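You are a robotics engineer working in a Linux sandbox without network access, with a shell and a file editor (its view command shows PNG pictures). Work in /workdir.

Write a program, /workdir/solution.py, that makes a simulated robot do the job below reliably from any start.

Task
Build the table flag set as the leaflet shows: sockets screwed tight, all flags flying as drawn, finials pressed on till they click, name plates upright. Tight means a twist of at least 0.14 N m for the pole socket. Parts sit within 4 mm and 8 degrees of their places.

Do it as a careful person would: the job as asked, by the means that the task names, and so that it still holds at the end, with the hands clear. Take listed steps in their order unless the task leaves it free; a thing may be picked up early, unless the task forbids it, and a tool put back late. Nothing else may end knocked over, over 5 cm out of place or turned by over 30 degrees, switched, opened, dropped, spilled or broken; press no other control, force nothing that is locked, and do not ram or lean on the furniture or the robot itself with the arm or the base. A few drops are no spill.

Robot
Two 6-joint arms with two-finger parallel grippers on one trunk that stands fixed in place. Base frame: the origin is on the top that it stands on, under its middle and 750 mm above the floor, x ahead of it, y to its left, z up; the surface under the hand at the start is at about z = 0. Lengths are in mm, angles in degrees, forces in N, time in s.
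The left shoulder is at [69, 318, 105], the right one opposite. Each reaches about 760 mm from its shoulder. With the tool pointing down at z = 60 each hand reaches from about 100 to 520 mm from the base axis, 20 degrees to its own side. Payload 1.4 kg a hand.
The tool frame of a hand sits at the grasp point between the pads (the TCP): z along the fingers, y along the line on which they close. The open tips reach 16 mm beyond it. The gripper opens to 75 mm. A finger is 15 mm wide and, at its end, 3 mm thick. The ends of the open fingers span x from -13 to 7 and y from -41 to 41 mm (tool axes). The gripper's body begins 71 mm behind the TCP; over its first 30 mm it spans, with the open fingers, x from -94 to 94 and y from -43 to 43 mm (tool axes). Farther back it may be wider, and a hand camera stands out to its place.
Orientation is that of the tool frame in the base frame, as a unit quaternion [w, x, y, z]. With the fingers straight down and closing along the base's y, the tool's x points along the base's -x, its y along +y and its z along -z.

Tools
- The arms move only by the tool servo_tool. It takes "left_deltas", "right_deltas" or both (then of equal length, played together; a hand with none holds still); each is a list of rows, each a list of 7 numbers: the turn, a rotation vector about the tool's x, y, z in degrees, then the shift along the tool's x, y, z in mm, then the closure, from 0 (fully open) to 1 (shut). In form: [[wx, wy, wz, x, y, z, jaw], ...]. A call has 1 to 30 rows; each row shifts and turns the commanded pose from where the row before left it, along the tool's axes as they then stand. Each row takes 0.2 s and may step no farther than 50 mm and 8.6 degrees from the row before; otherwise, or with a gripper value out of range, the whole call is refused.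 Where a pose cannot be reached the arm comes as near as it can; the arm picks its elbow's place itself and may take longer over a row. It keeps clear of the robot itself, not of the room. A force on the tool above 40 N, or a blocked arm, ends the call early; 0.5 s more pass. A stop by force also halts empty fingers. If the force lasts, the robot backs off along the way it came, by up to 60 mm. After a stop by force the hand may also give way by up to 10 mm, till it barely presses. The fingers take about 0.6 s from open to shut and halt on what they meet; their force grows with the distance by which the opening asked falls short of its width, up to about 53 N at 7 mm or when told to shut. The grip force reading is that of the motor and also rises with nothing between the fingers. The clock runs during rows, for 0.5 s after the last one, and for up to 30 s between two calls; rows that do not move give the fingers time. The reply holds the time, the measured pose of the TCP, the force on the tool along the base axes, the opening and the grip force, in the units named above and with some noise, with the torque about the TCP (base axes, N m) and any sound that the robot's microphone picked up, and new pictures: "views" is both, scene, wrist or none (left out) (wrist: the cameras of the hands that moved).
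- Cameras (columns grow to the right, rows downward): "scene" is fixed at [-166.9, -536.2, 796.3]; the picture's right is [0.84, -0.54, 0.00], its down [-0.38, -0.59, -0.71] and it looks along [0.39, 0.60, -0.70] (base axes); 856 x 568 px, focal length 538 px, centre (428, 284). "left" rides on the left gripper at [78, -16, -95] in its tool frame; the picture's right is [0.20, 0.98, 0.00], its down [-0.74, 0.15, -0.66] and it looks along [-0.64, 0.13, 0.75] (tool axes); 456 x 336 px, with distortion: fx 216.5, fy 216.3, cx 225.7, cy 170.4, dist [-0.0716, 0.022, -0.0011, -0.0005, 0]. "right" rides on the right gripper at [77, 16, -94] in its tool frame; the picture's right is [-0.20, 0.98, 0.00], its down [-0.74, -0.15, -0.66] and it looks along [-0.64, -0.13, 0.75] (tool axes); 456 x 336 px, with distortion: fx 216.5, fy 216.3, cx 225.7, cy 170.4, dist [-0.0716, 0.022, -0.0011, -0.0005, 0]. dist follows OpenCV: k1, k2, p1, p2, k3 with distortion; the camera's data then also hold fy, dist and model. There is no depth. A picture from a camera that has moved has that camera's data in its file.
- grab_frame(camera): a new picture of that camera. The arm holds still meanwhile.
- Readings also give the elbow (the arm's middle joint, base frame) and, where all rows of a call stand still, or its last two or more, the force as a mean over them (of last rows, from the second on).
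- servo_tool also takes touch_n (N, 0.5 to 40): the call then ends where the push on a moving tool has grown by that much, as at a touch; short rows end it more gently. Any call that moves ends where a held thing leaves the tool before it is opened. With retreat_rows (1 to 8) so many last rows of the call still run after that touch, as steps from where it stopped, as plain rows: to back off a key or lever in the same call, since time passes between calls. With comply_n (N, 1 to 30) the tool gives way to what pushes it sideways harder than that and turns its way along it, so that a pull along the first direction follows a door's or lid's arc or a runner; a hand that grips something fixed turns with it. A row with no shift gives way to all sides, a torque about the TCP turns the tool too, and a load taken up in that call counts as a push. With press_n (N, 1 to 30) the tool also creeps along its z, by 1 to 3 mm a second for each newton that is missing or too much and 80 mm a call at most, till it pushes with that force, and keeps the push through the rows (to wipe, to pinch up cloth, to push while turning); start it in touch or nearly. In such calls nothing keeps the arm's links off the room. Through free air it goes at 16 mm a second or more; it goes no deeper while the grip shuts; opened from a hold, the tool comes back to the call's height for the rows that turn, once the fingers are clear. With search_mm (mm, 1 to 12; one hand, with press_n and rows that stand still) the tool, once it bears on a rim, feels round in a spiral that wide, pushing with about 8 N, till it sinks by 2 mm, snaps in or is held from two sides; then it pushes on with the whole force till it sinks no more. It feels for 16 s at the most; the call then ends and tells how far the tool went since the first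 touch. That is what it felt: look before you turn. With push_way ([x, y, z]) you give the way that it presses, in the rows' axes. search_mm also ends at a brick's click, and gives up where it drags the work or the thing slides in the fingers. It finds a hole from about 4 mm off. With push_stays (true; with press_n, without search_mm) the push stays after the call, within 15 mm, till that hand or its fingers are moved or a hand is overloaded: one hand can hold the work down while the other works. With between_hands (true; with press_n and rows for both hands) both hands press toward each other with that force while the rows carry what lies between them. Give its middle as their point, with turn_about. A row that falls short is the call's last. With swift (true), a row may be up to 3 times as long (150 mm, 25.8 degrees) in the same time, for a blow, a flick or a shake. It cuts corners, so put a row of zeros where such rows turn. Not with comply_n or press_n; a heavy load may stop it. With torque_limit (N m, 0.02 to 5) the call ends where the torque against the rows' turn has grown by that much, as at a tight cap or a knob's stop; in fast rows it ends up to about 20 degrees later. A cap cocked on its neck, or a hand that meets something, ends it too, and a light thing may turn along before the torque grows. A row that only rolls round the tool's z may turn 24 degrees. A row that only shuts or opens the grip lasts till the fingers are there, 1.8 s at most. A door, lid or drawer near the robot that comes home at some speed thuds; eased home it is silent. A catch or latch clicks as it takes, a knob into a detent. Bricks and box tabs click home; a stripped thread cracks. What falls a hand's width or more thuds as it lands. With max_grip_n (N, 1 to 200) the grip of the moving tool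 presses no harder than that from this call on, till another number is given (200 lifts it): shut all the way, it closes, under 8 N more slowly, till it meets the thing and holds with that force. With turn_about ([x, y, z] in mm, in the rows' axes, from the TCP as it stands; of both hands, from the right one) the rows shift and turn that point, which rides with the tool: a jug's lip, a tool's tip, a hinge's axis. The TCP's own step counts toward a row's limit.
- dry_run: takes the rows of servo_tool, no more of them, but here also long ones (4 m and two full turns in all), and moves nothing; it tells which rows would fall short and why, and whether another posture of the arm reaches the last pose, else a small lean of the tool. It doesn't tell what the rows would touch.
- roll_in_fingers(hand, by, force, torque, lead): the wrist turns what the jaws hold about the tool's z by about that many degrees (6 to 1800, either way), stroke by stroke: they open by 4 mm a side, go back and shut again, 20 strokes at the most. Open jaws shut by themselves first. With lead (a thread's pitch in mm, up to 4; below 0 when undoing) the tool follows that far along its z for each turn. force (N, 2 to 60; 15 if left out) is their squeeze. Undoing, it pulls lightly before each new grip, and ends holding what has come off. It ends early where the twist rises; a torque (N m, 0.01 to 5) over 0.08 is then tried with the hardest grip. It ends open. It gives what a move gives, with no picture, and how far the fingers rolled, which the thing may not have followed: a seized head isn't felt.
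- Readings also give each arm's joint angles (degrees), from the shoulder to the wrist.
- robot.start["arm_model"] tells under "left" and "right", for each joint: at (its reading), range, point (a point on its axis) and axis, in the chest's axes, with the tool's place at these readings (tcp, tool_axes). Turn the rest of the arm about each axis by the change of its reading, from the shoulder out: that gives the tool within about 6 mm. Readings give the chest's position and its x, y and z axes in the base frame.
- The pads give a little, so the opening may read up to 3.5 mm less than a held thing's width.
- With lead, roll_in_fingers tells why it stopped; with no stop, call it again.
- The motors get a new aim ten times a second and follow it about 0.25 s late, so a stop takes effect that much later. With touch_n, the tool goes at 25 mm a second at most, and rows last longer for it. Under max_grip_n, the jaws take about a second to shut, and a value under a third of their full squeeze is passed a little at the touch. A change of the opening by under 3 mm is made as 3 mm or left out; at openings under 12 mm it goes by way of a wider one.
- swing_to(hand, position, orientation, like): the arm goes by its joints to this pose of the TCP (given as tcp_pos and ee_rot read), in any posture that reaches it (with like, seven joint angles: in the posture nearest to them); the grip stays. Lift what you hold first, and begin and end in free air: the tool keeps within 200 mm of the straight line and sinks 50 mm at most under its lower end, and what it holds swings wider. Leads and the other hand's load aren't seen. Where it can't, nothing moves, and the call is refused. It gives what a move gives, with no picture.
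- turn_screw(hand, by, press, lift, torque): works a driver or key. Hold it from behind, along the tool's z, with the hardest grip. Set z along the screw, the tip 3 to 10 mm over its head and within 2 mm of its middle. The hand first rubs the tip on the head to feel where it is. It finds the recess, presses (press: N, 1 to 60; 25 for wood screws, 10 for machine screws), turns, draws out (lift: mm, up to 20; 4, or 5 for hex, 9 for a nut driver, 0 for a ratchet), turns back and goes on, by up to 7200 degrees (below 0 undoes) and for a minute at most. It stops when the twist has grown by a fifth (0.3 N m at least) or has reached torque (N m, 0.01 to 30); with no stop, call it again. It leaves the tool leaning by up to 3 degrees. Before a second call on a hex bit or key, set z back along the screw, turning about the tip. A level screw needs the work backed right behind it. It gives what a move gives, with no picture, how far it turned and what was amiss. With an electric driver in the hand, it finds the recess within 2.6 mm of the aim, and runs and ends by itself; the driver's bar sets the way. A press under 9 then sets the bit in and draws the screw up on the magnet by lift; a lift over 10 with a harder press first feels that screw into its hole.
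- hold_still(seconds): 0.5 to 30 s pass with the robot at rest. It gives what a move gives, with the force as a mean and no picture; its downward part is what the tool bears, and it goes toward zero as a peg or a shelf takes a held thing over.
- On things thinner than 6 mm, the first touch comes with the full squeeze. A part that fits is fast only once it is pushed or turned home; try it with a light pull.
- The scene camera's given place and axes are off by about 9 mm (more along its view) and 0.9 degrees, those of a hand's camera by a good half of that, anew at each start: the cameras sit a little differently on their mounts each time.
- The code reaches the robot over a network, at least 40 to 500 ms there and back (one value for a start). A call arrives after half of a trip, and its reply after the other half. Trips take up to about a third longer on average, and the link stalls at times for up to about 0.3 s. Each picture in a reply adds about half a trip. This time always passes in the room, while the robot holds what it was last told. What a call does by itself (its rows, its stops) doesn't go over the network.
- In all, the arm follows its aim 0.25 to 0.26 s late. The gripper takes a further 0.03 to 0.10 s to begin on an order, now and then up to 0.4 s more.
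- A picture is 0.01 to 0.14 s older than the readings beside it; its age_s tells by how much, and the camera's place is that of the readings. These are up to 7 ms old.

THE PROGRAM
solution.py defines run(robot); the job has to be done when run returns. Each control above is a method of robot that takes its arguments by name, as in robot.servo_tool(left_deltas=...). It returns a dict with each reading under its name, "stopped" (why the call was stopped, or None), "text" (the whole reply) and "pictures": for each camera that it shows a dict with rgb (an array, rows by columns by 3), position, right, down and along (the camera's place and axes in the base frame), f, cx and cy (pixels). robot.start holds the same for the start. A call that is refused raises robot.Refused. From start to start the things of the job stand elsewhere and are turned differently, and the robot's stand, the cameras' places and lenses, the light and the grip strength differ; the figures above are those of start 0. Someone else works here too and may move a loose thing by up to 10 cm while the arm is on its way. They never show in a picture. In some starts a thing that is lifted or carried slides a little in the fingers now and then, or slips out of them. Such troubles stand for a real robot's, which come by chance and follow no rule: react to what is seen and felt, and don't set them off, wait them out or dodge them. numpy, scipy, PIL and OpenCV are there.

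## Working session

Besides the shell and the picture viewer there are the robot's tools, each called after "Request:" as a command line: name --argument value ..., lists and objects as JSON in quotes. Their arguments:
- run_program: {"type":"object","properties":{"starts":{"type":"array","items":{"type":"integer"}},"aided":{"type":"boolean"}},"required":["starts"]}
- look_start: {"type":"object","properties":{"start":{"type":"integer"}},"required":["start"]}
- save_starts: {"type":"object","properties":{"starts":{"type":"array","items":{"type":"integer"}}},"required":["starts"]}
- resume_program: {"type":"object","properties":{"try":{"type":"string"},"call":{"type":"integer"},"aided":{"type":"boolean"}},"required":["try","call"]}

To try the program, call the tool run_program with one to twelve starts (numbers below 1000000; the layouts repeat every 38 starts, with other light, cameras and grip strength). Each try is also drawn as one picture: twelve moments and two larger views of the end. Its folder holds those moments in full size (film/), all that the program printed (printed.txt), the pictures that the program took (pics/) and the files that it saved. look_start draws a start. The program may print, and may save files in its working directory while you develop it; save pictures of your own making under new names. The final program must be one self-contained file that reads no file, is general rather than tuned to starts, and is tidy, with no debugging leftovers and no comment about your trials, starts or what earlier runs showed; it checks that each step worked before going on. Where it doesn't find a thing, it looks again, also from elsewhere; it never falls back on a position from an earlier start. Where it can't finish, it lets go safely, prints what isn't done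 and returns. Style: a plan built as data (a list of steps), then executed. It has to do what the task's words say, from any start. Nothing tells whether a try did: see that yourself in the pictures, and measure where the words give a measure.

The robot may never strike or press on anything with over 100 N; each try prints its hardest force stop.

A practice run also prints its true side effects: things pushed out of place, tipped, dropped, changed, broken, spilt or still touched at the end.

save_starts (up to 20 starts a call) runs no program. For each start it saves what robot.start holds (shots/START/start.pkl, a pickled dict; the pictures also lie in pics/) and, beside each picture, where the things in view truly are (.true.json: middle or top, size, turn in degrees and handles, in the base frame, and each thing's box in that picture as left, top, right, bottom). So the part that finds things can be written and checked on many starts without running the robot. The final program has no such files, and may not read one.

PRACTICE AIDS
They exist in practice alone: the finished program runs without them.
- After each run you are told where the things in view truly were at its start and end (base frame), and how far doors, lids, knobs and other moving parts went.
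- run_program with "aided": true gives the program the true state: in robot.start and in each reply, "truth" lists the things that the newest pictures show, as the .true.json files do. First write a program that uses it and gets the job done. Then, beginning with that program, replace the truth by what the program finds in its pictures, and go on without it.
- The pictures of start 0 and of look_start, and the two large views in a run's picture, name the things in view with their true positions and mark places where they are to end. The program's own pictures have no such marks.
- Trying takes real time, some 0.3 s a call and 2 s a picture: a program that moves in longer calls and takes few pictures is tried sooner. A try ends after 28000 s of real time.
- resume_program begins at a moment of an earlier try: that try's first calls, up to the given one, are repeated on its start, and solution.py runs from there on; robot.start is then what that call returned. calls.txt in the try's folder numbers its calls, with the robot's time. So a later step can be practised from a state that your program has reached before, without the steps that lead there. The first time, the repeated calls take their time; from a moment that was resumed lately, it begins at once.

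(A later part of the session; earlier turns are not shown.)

```bash
cd /workdir && python - <<'E'
from PIL import Image
import glob,os
W=Image.new('RGB',(456*4,336*4))
for r,s in enumerate((105,114,132,136)):
    fs=sorted([f for f in glob.glob(f'runs/048_start{s}/pics/*.png') if 'scene' not in f],key=lambda f:int(os.path.basename(f).split('_')[0]))[-4:]
    print(s,[os.path.basename(f) for f in fs])
    for c,f in enumerate(fs): W.paste(Image.open(f),(456*c,336*r))
W.save('v/a.png')
E
for s in 105 114 132 136; do grep -A14 "^## check that" runs/048_start$s/out.txt | cut -c1-160 | grep -v "held up"| head -12;  grep "in seat" runs/048_start$s/out.txt | tail -2; done
```

```text
105 ['1443_right.png', '1448_left.png', '1451_left.png', '1456_right.png']
114 ['1288_right.png', '1293_left.png', '1296_left.png', '1299_left.png']
132 ['1716_right.png', '1721_left.png', '1724_left.png', '1729_right.png']
136 ['1697_left.png', '1702_right.png', '1706_right.png', '1711_left.png']
## check that all flags still fly as drawn 0
    flag seen 0.78 0.88 [ 1.84 -0.04 -2.32  0.68  3.83  1.92]
    flag seen 0.64 0.67 [ 2.16  1.44 -2.31  0.23  3.9  -1.08]
    flag seen 0.64 0.74 [ 1.87  0.12 -1.56 -0.17  3.93  1.3 ]
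## end
the flag set is built
end clock 3543.4 cpu 224 calls 1112
    in seat? pole -0.48147389655183304 [ 0.51 -0.07 -0.51]
    in seat? pole -0.47891096424963564 [-3.51 -0.2  -0.62]
## check that all flags still fly as drawn 0
    flag seen 0.80 0.76 [-1.14 -0.91 -1.43 -0.    3.75 -1.61]
    flag seen 0.71 0.76 [ 3.4  -0.39 -2.73  0.54  3.81 -0.65]
    flag seen 0.71 0.79 [ 3.34  0.02 -1.96 -0.01  3.84  4.01]
    push right 4.019719327617425 30.0 9
    pushed [ 1.45 -0.07 -1.72  0.28 -0.36  0.08]
    flag seen 0.62 0.78 [ 3.6   0.57 -1.17 -0.22  3.7  -1.9 ]
    flag seen 0.86 0.85 [ 2.6  -1.13 -2.64  0.3   3.71 -1.85]
    flag seen 0.66 0.71 [ 3.46 -0.8  -2.03  0.66  3.5  -0.19]
    flag seen 0.76 0.80 [ 3.36 -0.02 -0.85 -0.03  3.6  -1.56]
## end
the flag set is built
    in seat? pole -1.0334682352166027 [-0.63  0.17 -1.06]
    in seat? pole -1.416908660626845 [ 0.4   0.98 -1.43]
## check that all flags still fly as drawn 0
    flag seen 0.94 0.95 [ 2.59  1.16 -2.13  0.44  3.57 -3.46]
    flag seen 0.68 0.69 [ 2.41  0.58 -1.82 -0.34  3.92  1.14]
    flag seen 0.88 0.92 [ 1.45  1.36 -1.54  0.79  3.65 -0.92]
## end
the flag set is built
end clock 4009.3 cpu 245 calls 1312
    in seat? pole -1.79266168696158 [-1.73 -0.04 -1.83]
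    in seat? pole -2.2475562403994758 [ 1.2   0.59 -2.3 ]
## check that all flags still fly as drawn 0
    flag seen 0.75 0.80 [ 2.86  0.18 -1.61  0.33  3.6   4.07]
    push left 4.082096766801604 30.0 9
    pushed [-0.06 -0.08 -2.    0.05 -0.11 -0.06]
    flag seen 0.61 0.81 [ 1.68  0.03 -2.17 -0.33  3.42  3.87]
    flag seen 0.60 0.71 [ 2.75 -0.06 -1.91  0.89  3.34 -2.75]
    flag seen 0.52 0.56 [ 1.99 -0.82 -0.46 -0.21  2.5   0.74]
    flag seen 0.73 0.78 [ 2.31  0.9  -1.86 -0.49  3.42  1.69]
    flag seen 0.08 0.47 [ 3.03  0.18 -1.55  0.52  2.35  3.82]
    flag seen 0.57 0.58 [ 3.03  0.24 -1.93  0.06  3.64  3.88]
    flag seen 0.64 0.66 [ 2.86  0.17 -1.71  0.24  3.59  3.95]
    flag seen 0.66 0.69 [ 2.97 -0.68 -1.94  0.54  3.41 -2.64]
    in seat? pole -0.020139986897163453 [-0.33 -0.3  -0.03]
    in seat? pole 0.2453571806706094 [-0.29 -0.15  0.22]
```

View /workdir/v/a.png

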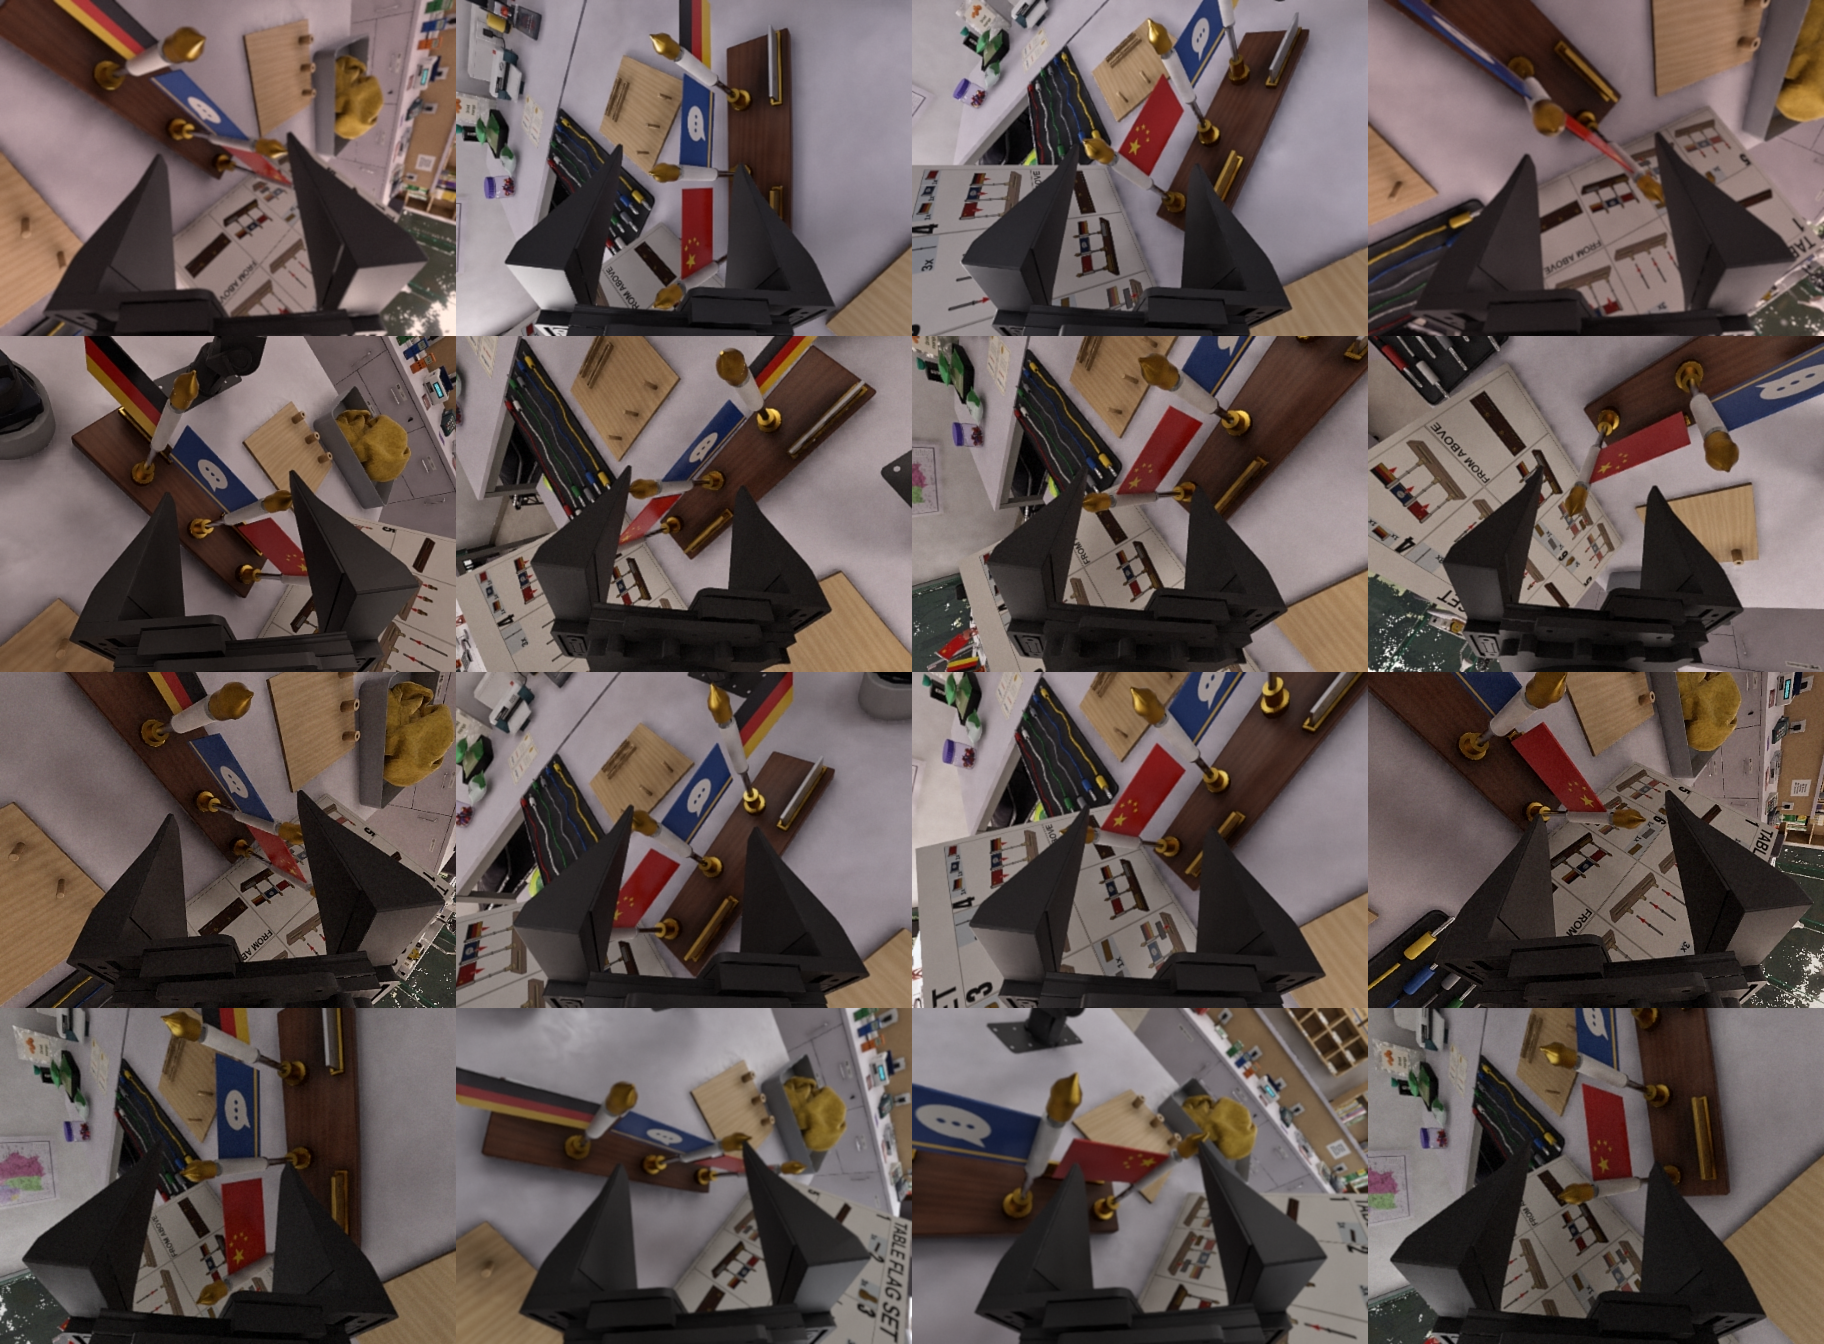

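```bash
cd /workdir && python e37.py && python build.py && python lint.py; cat > t151.py <<'E'
from off import *
cell=load('048_start115',843)
arm=next(a for a in cell.arms if a.held); th=arm.held
print(arm.name,arm.grasp[:3,3],((FINIAL_BULGE-arm.grasp[:3,3])*arm.grasp[:3,Z]).sum())
g=FINIAL_GRIPS.tools; d=((FINIAL_BULGE - g[:, :3, 3]) * g[:, :3, Z]).sum(1); print('planned depths',d[lean(g)>97].max())
g0=arm.grasp
for dz in (0,1,2,3,5):
    arm.grasp=g0@shift(z=dz); e=finial_errand(cell,th,1); m=next_move(cell,e,th,2)
    print(dz,round(((FINIAL_BULGE-arm.grasp[:3,3])*arm.grasp[:3,Z]).sum(),1),m and (m.cost,m.goal[:3,3],m.resting is not None))
E
python t151.py; grep -n "print(" final.py | cut -c1-170; grep -n "#" final.py | grep -v "# -----" | cut -c1-200 | head -70
```

```text
twice []
unused attrs set()
undefined []
3554 lines; longest [164, 171, 175, 177, 193] 23
left [-16.3  -4.9  11.1] 15.445169272566122
planned depths 12.500000000000004
0 15.4 (np.float64(9.949681296677122), array([ 296.9, -131.9,    7.7]), True)
1 14.4 (np.float64(8.862313285956215), array([ 302.3, -120. ,    9.7]), True)
2 13.4 (np.float64(9.018051992712177), array([ 302.3, -120. ,    9.7]), True)
3 12.4 (np.float64(9.206609013079571), array([ 302.3, -120. ,    9.7]), True)
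5 10.4 (np.float64(9.682157704990168), array([ 302.3, -120. ,    9.7]), True)
1608:        print(f"arms calibrated on {len(points)} points, {miss:.2f} pixels off")
1675:                print(trouble)
1853:        print(trouble)
1984:        print(f"the {kind.name} is not where it was")
2103:            print(f"the {kind.name} has slid in the fingers ({best.support:.2f})")
2127:        print(trouble)
2950:                print(trouble)
3494:        print(f"{text}: {trouble}")
3553:    print("not done: " + "; ".join(left) if left else "the flag set is built")
28:# Poses are 4 x 4 matrices, in mm and degrees; these helpers also take stacks of them.
241:    tries: int = 0  # how often a hand has set out for it
242:    missed: tuple = ()  # the tool poses at which a grip on it has failed
243:    failed: tuple = ()  # those at which it did not get into its seat
244:    has_lain: bool = False  # a pole's ends look alike, so after a fall it may be taken upside down
275:# A finger's cross-sections in tool axes: z, front x, back x, thickness.
296:# The robot keeps this wider hull of a hand off its own shoulders and feet, and then falls short of the pose asked.
325:# For each material: its shares of green and blue, and its brightest channel where the table's is 150.
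326:# Each range is given as (too low, low enough, high enough, too high).
379:    sway = 0.6  # how far the camera may be from its place
797:STIFFNESS = np.radians([80, 80, 80, 10, 10, 10])  # N m per degree
823:        self.riders = {}  # things that are stuck to the held one, with their poses in its frame
826:        self.stale = np.inf  # rows since the commanded pose was set afresh; endless once it is no longer known
827:        self.shunned, self.heard = [], ""  # postures that the robot wouldn't take; sounds
1036:FAR = 30.0  # clearances beyond this all count the same
1038:RETREATS = ((0, 35), (40, 0), (0, 80), (40, 60), (90, 0), (0, 140), (90, 120))  # back along the fingers, and up
1087:               gap_between(guarded, self.other[:3]) - 36, 1.5 * (q[:, 2] - 25), length(wrist[:, :2]) - 60]  # the last two: the elbow stretched, the wrist over the first joint
1144:# A part's frame sits at the middle of its foot, z up. The base's x runs to the right as the leaflet shows it.
1197:SURE = 0.5  # the score from which a thing counts as found
1393:    for groups, most in (([views], 2 * count + 2), ([[view] for view in views[-8:]], 1)):  # what is thin or half hidden may show in one view only
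1470:# Joint angles of the left arm; the right arm takes them mirrored.
1494:        self.zones = []  # room that the arms keep out of for the time being
1495:        self.mounted = {}  # the parts that are on the base, by their kind and place
1496:        self.lost, self.troubles = set(), 0  # the things that seem to have moved; the troubles of the step at hand
1690:APPROACH = 40.0  # the straight last stretch to a grip, along the fingers
1691:NEEDED = 4.0  # the least room for the hand at its work; the fingertips may come nearer
1744:    resting: np.ndarray = None  # how the thing will lie, if the goal is only a stop on the table
2067:    if thing.kind is not POLE and not arm.riders:  # the camera looks along a pole, and can't tell how it leans
2082:    frame = turn(Y, -np.degrees(np.arctan2(before[X, Z], before[Z, Z])))  # y along the closing line, z along the part
2314:STANDOFF = 95.0  # so far back from its grip, a hand is clear of what the other hand holds out
2492:    if arm.riders:  # things that are stuck together rest where their middle is lowest
2636:        felt = -np.inf  # how high the part has stood on the rim
2698:TIGHT = 0.24  # N m, well above what is asked
2757:            rise += 4 if arm.width > SOCKET_GRIPS.width else -4  # the pads met the flange, or nothing
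3044:        fly_flag(cell, k - 1, 25, 65)  # the end of its cloth leaves no room for a finger
3138:TUGS = (6, 12, 17, 21, *[24] * 32)  # newtons, each kept up for as many seconds
3139:MOST_LEAD = 25.0  # degrees by which a joint's aim may lead it before the arm counts as blocked
3140:RECOIL = 100.0  # how far each hand may spring back as the flags part
3276:FINIAL_BULGE = (0, 0, 12)  # held with this point at the very fingertips, a finial is squeezed out when it is pressed
3336:DIP, PROUD = 7.0, 5.3  # degrees: a plate's first corner goes ahead; its other corner rests on the slot's end
3337:LETTERING = 20.2  # the height of its middle line
3338:TIPS_HEIGHT = SLOT_TOP + 10  # where the fingertips are on a plate that stands in its slot
3339:SLIDING = ((0.8, 1, DIP), (1.5, 1, DIP))  # newtons down, share of the push toward the slot's end, dip and yaw
3360:        fly_flag(cell, 2 * k, 15, 50)  # its cloth may be in the hand's way; the last step swings it home
3430:    let_go_at = 0.35 * np.degrees(level[Z, Y])  # the hand leans away from the flags, but a plate that is left so may tip
```

```bash
cd /workdir && grep -c "CRASH" runs/04[4-8]_start*/out.txt | grep -v ":0"; cat > t151.py <<'E'
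from off import *
cell=load('048_start115',843)
arm=next(a for a in cell.arms if a.held); th=arm.held
g0=arm.grasp.copy(); g0[:3,3]=(-15.63,-4.49,13.81)
for dz in (0,1,2,3,5):
    arm.grasp=g0@shift(z=dz); e=finial_errand(cell,th,1); m=next_move(cell,e,th,2)
    print(dz,round(((FINIAL_BULGE-arm.grasp[:3,3])*arm.grasp[:3,Z]).sum(),1),m and (m.cost,m.goal[:3,3],m.resting is not None))
E
python t151.py; cmp solution.py final.py && echo same; sed -n 1,30p solution.py; awk 'length>150{print FILENAME":"FNR": "length}' src/*.py; cat build.py
```

```text
runs/044_start93/out.txt:1
0 15.8 (np.float64(9.911617587552449), array([ 296.9, -131.9,    7.7]), True)
1 14.8 (np.float64(9.02470127619043), array([ 302.3, -120. ,    9.7]), True)
2 13.8 (np.float64(9.219883547308418), array([ 302.3, -120. ,    9.7]), True)
3 12.8 (np.float64(9.447874676990756), array([ 302.3, -120. ,    9.7]), True)
5 10.8 (np.float64(10.002263765207717), array([ 302.3, -120. ,    9.7]), True)
same
import contextlib
import copy
import itertools
import re
from dataclasses import dataclass

import cv2
import numpy as np
from scipy import sparse
from scipy.sparse import csgraph
from scipy.spatial import ConvexHull
from scipy.spatial.transform import Rotation

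cv2.setNumThreads(1)
X, Y, Z = 0, 1, 2
UP = np.array([0.0, 0.0, 1.0])


class Trouble(Exception):
    """An attempt went wrong in a way that a fresh look and another attempt may mend."""


class Unseen(Trouble):
    """No picture shows what is looked for."""


# ---------------------------------------------------------------- poses
# Poses are 4 x 4 matrices, in mm and degrees; these helpers also take stacks of them.

def pose(rotation=np.eye(3), position=(0, 0, 0)):
src/e_calibration.py:9: 151
src/g_planning.py:54: 155
src/g_planning.py:56: 175
src/g_planning.py:97: 153
src/h_search.py:127: 155
src/h_search.py:217: 151
src/i_cell.py:165: 157
src/l_handling.py:54: 211
src/l_handling.py:114: 171
src/l_handling.py:186: 152
src/l_handling.py:191: 170
src/l_handling.py:368: 152
src/l_handling.py:573: 205
src/m_fitting.py:59: 158
src/n_sockets.py:9: 159
src/n_sockets.py:85: 179
src/o_poles.py:5: 164
src/o_poles.py:7: 151
src/o_poles.py:95: 154
src/o_poles.py:120: 166
src/o_poles.py:137: 152
src/p_flags.py:5: 158
src/p_flags.py:7: 177
src/p_flags.py:8: 171
src/p_flags.py:34: 151
src/p_knots.py:6: 156
src/p_knots.py:39: 156
src/r_plates.py:7: 193
src/r_plates.py:8: 162
src/r_plates.py:77: 163
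import sys,glob,ast
def strip(s):
    """drops the indented debugging prints"""
    lines=s.split('\n'); gone=set()
    for n in ast.walk(ast.parse(s)):
        if isinstance(n,ast.Expr) and isinstance(n.value,ast.Call) and getattr(n.value.func,'id','')=='print' and lines[n.lineno-1].lstrip().startswith(('print("    ','print(f"    ')):
            gone|=set(range(n.lineno-1,n.end_lineno))
    return '\n'.join(l for i,l in enumerate(lines) if i not in gone)
def build(extra=(),out='solution.py',final=False):
    s=''.join(open(f).read() for f in sorted(glob.glob('/workdir/src/*.py')))
    if final: s=strip(s); compile(s,out,'exec')
    for f in extra: s+='\n\n'+open(f).read()
    open('/workdir/'+out,'w').write(s)
if __name__=='__main__':
    build(sys.argv[1:],final=not sys.argv[1:]); build((),'S.py'); build((),'final.py',True)
```

```bash
cd /workdir && sed -i 's/^g0=arm.grasp.copy()/arm.shunned=[]; th.failed=()\ng0=arm.grasp.copy()/' t151.py && python t151.py; grep -A12 "CRASH" runs/044_start93/out.txt | cut -c1-160; sed -n 5,10p src/r_plates.py; sed -n 5,9p src/p_flags.py; sed -n 54,57p src/g_planning.py; sed -n 5,8p src/o_poles.py
```

```text
0 15.8 (np.float64(9.871150619912044), array([ 296.9, -131.9,    7.7]), True)
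1 14.8 (np.float64(8.828538836040742), array([ 302.3, -120. ,    9.7]), True)
2 13.8 (np.float64(3.0640796130968333), array([260.4,  29.7, 185.5]), False)
3 12.8 (np.float64(3.172253565444156), array([260.4,  29.7, 185.5]), False)
5 10.8 (np.float64(3.2992418243200303), array([260.4,  29.7, 185.5]), False)
TROUBLE CRASH
Traceback (most recent call last):
  File "solution.py", line 3604, in f
    try: action(*a)
         ~~~~~~^^^^
  File "solution.py", line 3217, in fit_flag
    hang_flag(cell, k)
    ~~~~~~~~~^^^^^^^^^
  File "solution.py", line 3144, in hang_flag
    Insertion(cell, move, Thing(BARE_TOP, seat(cell, STUDS[k], POLE_TOP)), POLE_TOP - COLLAR_TOP, (1.3, 1.3), 10).run()
    ~~~~~~~~~~~~~~~~~~~~~~~~~~~~~~~~~~~~~~~~~~~~~~~~~~~~~~~~~~~~~~~~~~~~~~~~~~~~~~~~~~~~~~~~~~~~~~~~~~~~~~~~~~~~~~~~~^^
  File "solution.py", line 2613, in run
    sight_line = self.take_sight(series > 0)
PLATE_GRIPS = Grips(PLATES[0], 3.8, 18, 45, lambda x, height, tilt, depth: (x / 25) ** 2 + (tilt / 50) ** 2,
                    (-28, -14, 0, 14, 28), [27], (0, 180), np.arange(-80, 81, 10), [8])
EDGE_GRIPS = Grips(PLATES[0], 34.2, 48, 30, lambda x, height, tilt, depth: np.where(height * tilt > 0, 8, np.inf) + ((abs(height) - 28) / 8) ** 2 + abs(abs(tilt) - 90) / 7 + (depth - 13.6) / 2,
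                   [0], both_ways((21, 27, 33)), (0, 180), both_ways(range(76, 105, 7)), (13.6, 14.4, 15.2), shift(z=17.1) @ turn(X, 90) @ turn(Y, 90), press=2.5)
PLATE_SEATED = 22.0
PLATE_END = 45.0
SLEEVE_GRIPS = Grips(FLAGS[0], 14.6, 28, 20, lambda x, height, tilt, depth: ((height - 30) / 20) ** 2 + ((abs(tilt) - 65) / 50) ** 2 + ((depth - 6) / 7) ** 2,
                     [0], (22, 36, 48), ROUND, both_ways(range(30, 151, 10)), (4, 9), rolls=True)
PINCH_GRIPS = Grips(FLAGS[0], 14.6, 22, 20, lambda x, height, tilt, depth: 8 / np.maximum(overhang(tilt, depth), 0.1) + ((height - 30) / 20) ** 2 + ((abs(tilt) - 90) / 16) ** 2,
                    [0], (18, 30, 42), both_ways([*range(52, 73, 4), *range(108, 129, 4)]), both_ways(range(70, 111, 10)), np.arange(11.5, 16, 0.7), press=2.5, rolls=True)
CLOTH_GRIPS = Grips(FLAGS[0], 1.2, 18, 20, lambda x, height, tilt, depth: 1 + ((x - 30) / 35) ** 2 + ((abs(tilt) - 55) / 60) ** 2,
        outer = [gap_to_things(np.concatenate([hand, body[:, 4:]], 1), self.things), gap_between(np.concatenate([rough, body[:, 6:]], 1), self.other) - 10]
        own = [gap_between(rough, body[:, :12]) - 4, gap_between(guarded, body[:, 2:3]), gap_between(guarded, GUARDED_FEET),
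               gap_between(guarded, self.other[:3]) - 36, 1.5 * (q[:, 2] - 25), length(wrist[:, :2]) - 60]  # the last two: the elbow stretched, the wrist over the first joint
        shunned = [2 * (length((q - posture) * JOINT_WEIGHTS) - 10) for posture in self.arm.shunned]
POLE_GRIPS = Grips(POLE, 7.7, 24, 30, lambda x, height, tilt, depth: ((height - 60) / 45) ** 2 + ((abs(tilt) - 55) / 40) ** 2 + ((depth - 5) / 7) ** 2 + (tilt > 0),
                   [0], (48, 56, 64, 100, 120, 140), ROUND, np.arange(-130, 131, 10), (2, 6, 10))
POLE_PINCH_GRIPS = Grips(POLE, 7.7, 22, 30, lambda x, height, tilt, depth: 1.5 + ((height - 64) / 45) ** 2 + ((abs(tilt) - 90) / 25) ** 2 + (tilt > 0),
                         [0], (54, 64, 98), ROUND, both_ways(range(60, 121, 10)), (11, 13), press=2)
```

```bash
cd /workdir && grep -A24 "CRASH" runs/044_start93/out.txt | tail -12 | cut -c1-160; grep -n "^def best_shift" -A22 src/*.py | cut -d- -f3- | cut -c1-160; awk 'length>150 && !/print\(/{print FILENAME":"FNR": "$0}' src/*.py
```

```text
  File "solution.py", line 2580, in take_sight
    views += side_views(cell, arm, views) if helped or not on_base or unit(sight_line)[Z] < 0.5 else []
             ~~~~~~~~~~^^^^^^^^^^^^^^^^^^
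  File "solution.py", line 2107, in side_views
    cell.park(cell.other(arm))
    ~~~~~~~~~^^^^^^^^^^^^^^^^^
  File "solution.py", line 1534, in park
    self.take_route(arm, self.space(arm, beside=self.other(arm).joints), posture)
    ~~~~~~~~~~~~~~~^^^^^^^^^^^^^^^^^^^^^^^^^^^^^^^^^^^^^^^^^^^^^^^^^^^^^^^^^^^^^^
  File "solution.py", line 1556, in take_route
    arm.renew_aim(200)
    ~~~~~~~~~~~~~^^^^^
src/d_vision.py:249:def best_shift(solids, T, views, reach):
    """The pose moved, by up to reach and without turning, to where the outline of the solids lies best on the views' edges."""
    steps = np.arange(-reach, reach + 0.1, reach / 20)
    moves = np.column_stack(grid(steps, steps, steps))
    worth = -0.06 * (length(moves) / reach) ** 2
    for view in views:
        bare = copy.copy(view)
        bare.covers = []
        outline = trace(solids, T, bare, ())
        if len(outline.points) > 8:
            middle = carry(T, outline.points).mean(0)
            slides = view.pixels(middle + moves) - view.pixels([middle])
            span = int(min(np.abs(slides).max(), 40)) + 1
            pixels = outline.pixels[:, None] + np.column_stack(grid(*[np.arange(-span, span + 1)] * 2))[:, ::-1]
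            across, along = (length(sample(view.rgb, pixels + way[:, None]).astype(np.float32) - sample(view.rgb, pixels - way[:, None]))
                             for way in (0.8 * outline.normals, outline.normals[:, ::-1] * (0.8, -0.8)))
            slope = np.maximum(across - along, 0)
            votes = (slope / (slope + 0.08 * (length(sample(view.rgb, pixels).astype(np.float32)) + 60)) - 0.2) * sample(view.open, pixels) / 255
            scores = cv2.dilate(np.float32(votes.mean(0).reshape(2 * span + 1, -1)), np.ones((1 + 2 * (len(views) > 1),) * 2, np.uint8))
            worth += sample(cv2.GaussianBlur(scores, (0, 0), 0.6), (slides + span).reshape(len(steps), -1, 2)).ravel()
    return shift(*moves[worth.argmax()]) @ T
src/e_calibration.py:9:     USUAL = np.array([0] * 6 + [0, 0.04, 0.1, 0.2, 0.85, 0.05] + [0.14, 0.02, 0.02, 0.05, 0.06, 0.05] + [0, 0, -2, 0, -0.9, 0] + [0, 0, -1.1, 0, 0, 0])
src/g_planning.py:54:         outer = [gap_to_things(np.concatenate([hand, body[:, 4:]], 1), self.things), gap_between(np.concatenate([rough, body[:, 6:]], 1), self.other) - 10]
src/g_planning.py:56:                gap_between(guarded, self.other[:3]) - 36, 1.5 * (q[:, 2] - 25), length(wrist[:, :2]) - 60]  # the last two: the elbow stretched, the wrist over the first joint
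src/g_planning.py:97:                 target = arm.solve(nudge(tool, np.r_[up * UP - back * tool[:3, Z], 0, 0, 0] + rng.normal(size=6) * (count > 30) * (15, 15, 15, 8, 8, 8)))
src/h_search.py:127:         darker += sample(view.open, view.pixels(spots)).min(0) / 255 @ (light[0] - light[1]) * abs(unit(view.camera[:3, 3] - plate.middle()) @ over[:3, Y])
src/h_search.py:217:         found = [thing for k, thing in enumerate(found) if all(length(thing.middle() - better.middle()) > 0.4 * reach for better in found[:k])][:count]
src/i_cell.py:165:             balls = np.concatenate([self.busy.body(self.busy.joints), moved_balls(self.busy.tool, gripper_balls(self.busy.side, 0)[2 * len(FINGER_BALLS):])])
src/l_handling.py:186:                                  np.column_stack(grid((-3, 3), [0], (-3, 3), [0], range(30, 331, 25) if kind in (SOCKET, FINIAL) else (-28, 28), [0]))])
src/l_handling.py:368:             cost += min([14] + [costs.min() for *_, costs in holds(cell, errand, shoved)]) - min(room, 70) / 12 + (height - dip) / 4 + cell.rng.random()
src/n_sockets.py:9: FLANGE_GRIPS = Grips(SOCKET, 27, 36, 25, lambda x, height, tilt, depth: 3 + ((depth - 6) / 7) ** 2, [0], [7], ROUND, np.arange(-135, 136, 7.5), (6, 9.5, 12.5))
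src/o_poles.py:5: POLE_GRIPS = Grips(POLE, 7.7, 24, 30, lambda x, height, tilt, depth: ((height - 60) / 45) ** 2 + ((abs(tilt) - 55) / 40) ** 2 + ((depth - 5) / 7) ** 2 + (tilt > 0),
src/o_poles.py:7: POLE_PINCH_GRIPS = Grips(POLE, 7.7, 22, 30, lambda x, height, tilt, depth: 1.5 + ((height - 64) / 45) ** 2 + ((abs(tilt) - 90) / 25) ** 2 + (tilt > 0),
src/o_poles.py:95:         """What it costs to look askew to the closing line, to miss stretches of the pole, or to have another in line; the holding hand needs its room."""
src/o_poles.py:137:         scores = pole_marks(view, empty, nudge(known, np.column_stack([out, swing]) @ ways), heights) @ weights - (at_pads / 6) ** 2 - (swing / 10) ** 2
src/p_flags.py:5: SLEEVE_GRIPS = Grips(FLAGS[0], 14.6, 28, 20, lambda x, height, tilt, depth: ((height - 30) / 20) ** 2 + ((abs(tilt) - 65) / 50) ** 2 + ((depth - 6) / 7) ** 2,
src/p_flags.py:7: PINCH_GRIPS = Grips(FLAGS[0], 14.6, 22, 20, lambda x, height, tilt, depth: 8 / np.maximum(overhang(tilt, depth), 0.1) + ((height - 30) / 20) ** 2 + ((abs(tilt) - 90) / 16) ** 2,
src/p_flags.py:8:                     [0], (18, 30, 42), both_ways([*range(52, 73, 4), *range(108, 129, 4)]), both_ways(range(70, 111, 10)), np.arange(11.5, 16, 0.7), press=2.5, rolls=True)
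src/p_flags.py:34:         return None if grips is FLAG_END_GRIPS else cheapest_move(cell, arm, flag, grips, grasps, costs, goals, goal_costs, POLE_TOP - COLLAR_TOP + 17)
src/p_knots.py:6:              Grips(FLAGS[0], 14.6, 40, 20, lambda *_: 0, [0], range(12, 50, 6), (0, 180), (-20, -10, 0, 10, 20, 160, 170, 180, 190, 200), (8,), rolls=True))
src/p_knots.py:39:     free = np.all([other.distance(fingers.reshape(-1, 3)).reshape(len(grasps), -1) > SHUT_FINGERS[:, 3] + 3 for other in knot if other is not flag], (0, 2))
src/r_plates.py:7: EDGE_GRIPS = Grips(PLATES[0], 34.2, 48, 30, lambda x, height, tilt, depth: np.where(height * tilt > 0, 8, np.inf) + ((abs(height) - 28) / 8) ** 2 + abs(abs(tilt) - 90) / 7 + (depth - 13.6) / 2,
src/r_plates.py:8:                    [0], both_ways((21, 27, 33)), (0, 180), both_ways(range(76, 105, 7)), (13.6, 14.4, 15.2), shift(z=17.1) @ turn(X, 90) @ turn(Y, 90), press=2.5)
src/r_plates.py:77:     scores = np.array([(np.interp(np.abs(z - height + np.radians(dip) * x), (3, 7.5, 10, 12), (1, -1, -1, 0)) * ink).mean() for dip, height in zip(dips, heights)])
```

```bash
cd /workdir && grep -A34 "CRASH" runs/044_start93/out.txt | tail -10 | cut -c1-200; cp final.py /tmp/before.py; cat > e38.py <<'E'
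from ed import *
def wrap(f,a,b,n): sub(f,a+' '+b,a+'\n'+' '*n+b)
wrap('e_calibration','[0.14, 0.02, 0.02, 0.05, 0.06, 0.05]','+ [0, 0, -2, 0, -0.9, 0]',21)
wrap('g_planning','body[:, 4:]], 1), self.things),','gap_between(np.concatenate([rough',17)
sub('g_planning',"""gap_between(guarded, self.other[:3]) - 36, 1.5 * (q[:, 2] - 25), length(wrist[:, :2]) - 60]  # the last two: the elbow stretched, the wrist over the first joint""",
"""gap_between(guarded, self.other[:3]) - 36,
               1.5 * (q[:, 2] - 25), length(wrist[:, :2]) - 60]  # the elbow stretched; the wrist over the first joint""")
wrap('g_planning','- back * tool[:3, Z], 0, 0, 0]','+ rng.normal(size=6)',41)
sub('h_search','darker += sample(view.open, view.pixels(spots)).min(0) / 255 @ (light[0] - light[1]) * abs(unit(view.camera[:3, 3] - plate.middle()) @ over[:3, Y])',
 'darker += (sample(view.open, view.pixels(spots)).min(0) / 255 @ (light[0] - light[1])\n                   * abs(unit(view.camera[:3, 3] - plate.middle()) @ over[:3, Y]))')
wrap('h_search','found = [thing for k, thing in enumerate(found)','if all(length',17)
wrap('i_cell','np.concatenate([self.busy.body(self.busy.joints),','moved_balls(self.busy.tool',36)
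wrap('l_handling','np.column_stack(grid((-3, 3), [0], (-3, 3), [0],','range(30, 331, 25)',54)
sub('l_handling','cost += min([14] + [costs.min() for *_, costs in holds(cell, errand, shoved)]) - min(room, 70) / 12 + (height - dip) / 4 + cell.rng.random()',
 'cost += (min([14] + [costs.min() for *_, costs in holds(cell, errand, shoved)])\n                     - min(room, 70) / 12 + (height - dip) / 4 + cell.rng.random())')
wrap('n_sockets','3 + ((depth - 6) / 7) ** 2,','[0], [7], ROUND',21)
wrap('o_poles','Grips(POLE, 7.7, 24, 30,','lambda',19)
wrap('o_poles','Grips(POLE, 7.7, 22, 30,','lambda',25)
sub('o_poles','to miss stretches of the pole, or to have another in line; the holding hand needs its room."""','to miss stretches of the pole, or to have another in line.\n\n        The holding hand needs its room."""')
sub('o_poles','scores = pole_marks(view, empty, nudge(known, np.column_stack([out, swing]) @ ways), heights) @ weights - (at_pads / 6) ** 2 - (swing / 10) ** 2',
 'scores = (pole_marks(view, empty, nudge(known, np.column_stack([out, swing]) @ ways), heights) @ weights\n                  - (at_pads / 6) ** 2 - (swing / 10) ** 2)')
wrap('p_flags','Grips(FLAGS[0], 14.6, 28, 20,','lambda',21)
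wrap('p_flags','Grips(FLAGS[0], 14.6, 22, 20,','lambda',20)
wrap('p_flags','8 / np.maximum(overhang(tilt, depth), 0.1)','+ ((height - 30)',20)
wrap('p_flags','both_ways(range(70, 111, 10)),','np.arange(11.5',20)
wrap('p_flags','cheapest_move(cell, arm, flag, grips, grasps, costs, goals, goal_costs,','POLE_TOP - COLLAR_TOP + 17',66)
wrap('p_knots','lambda *_: 0, [0], range(12, 50, 6), (0, 180),','(-20, -10',19)
wrap('p_knots','> SHUT_FINGERS[:, 3] + 3','for other in knot',19)
wrap('r_plates','Grips(PLATES[0], 34.2, 48, 30,','lambda',19)
wrap('r_plates','np.where(height * tilt > 0, 8, np.inf)','+ ((abs(height)',19)
wrap('r_plates','(13.6, 14.4, 15.2),','shift(z=17.1)',19)
wrap('r_plates','(1, -1, -1, 0)) * ink).mean()','for dip, height',23)
E
python e38.py && python build.py && python lint.py && python - <<'E'
import ast
def d(f):
    t=ast.parse(open(f).read())
    for n in ast.walk(t):
        if isinstance(n,(ast.FunctionDef,ast.ClassDef)) and ast.get_docstring(n): n.body=n.body[1:]
    return ast.dump(t)
print('same code',d('/tmp/before.py')==d('/workdir/solution.py'))
E
cp -r src src_049; cp solution.py solution_049.py
```

```text
  File "solution.py", line 908, in renew_aim
    reply = self.robot.swing_to(hand=self.name, position=tool[:3, 3].tolist(), like=[float(a) for a in like],
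                                orientation=np.roll(Rotation.from_matrix(tool[:3, :3]).as_quat(), 1).tolist())
  File "solution.py", line 3520, in f
    r=getattr(s.r,name)(**k)
           ~~~~~~~~~~~~^^
twice []
unused attrs set()
undefined []
3580 lines; longest [150, 150, 150, 150, 150] 0
same code True
```

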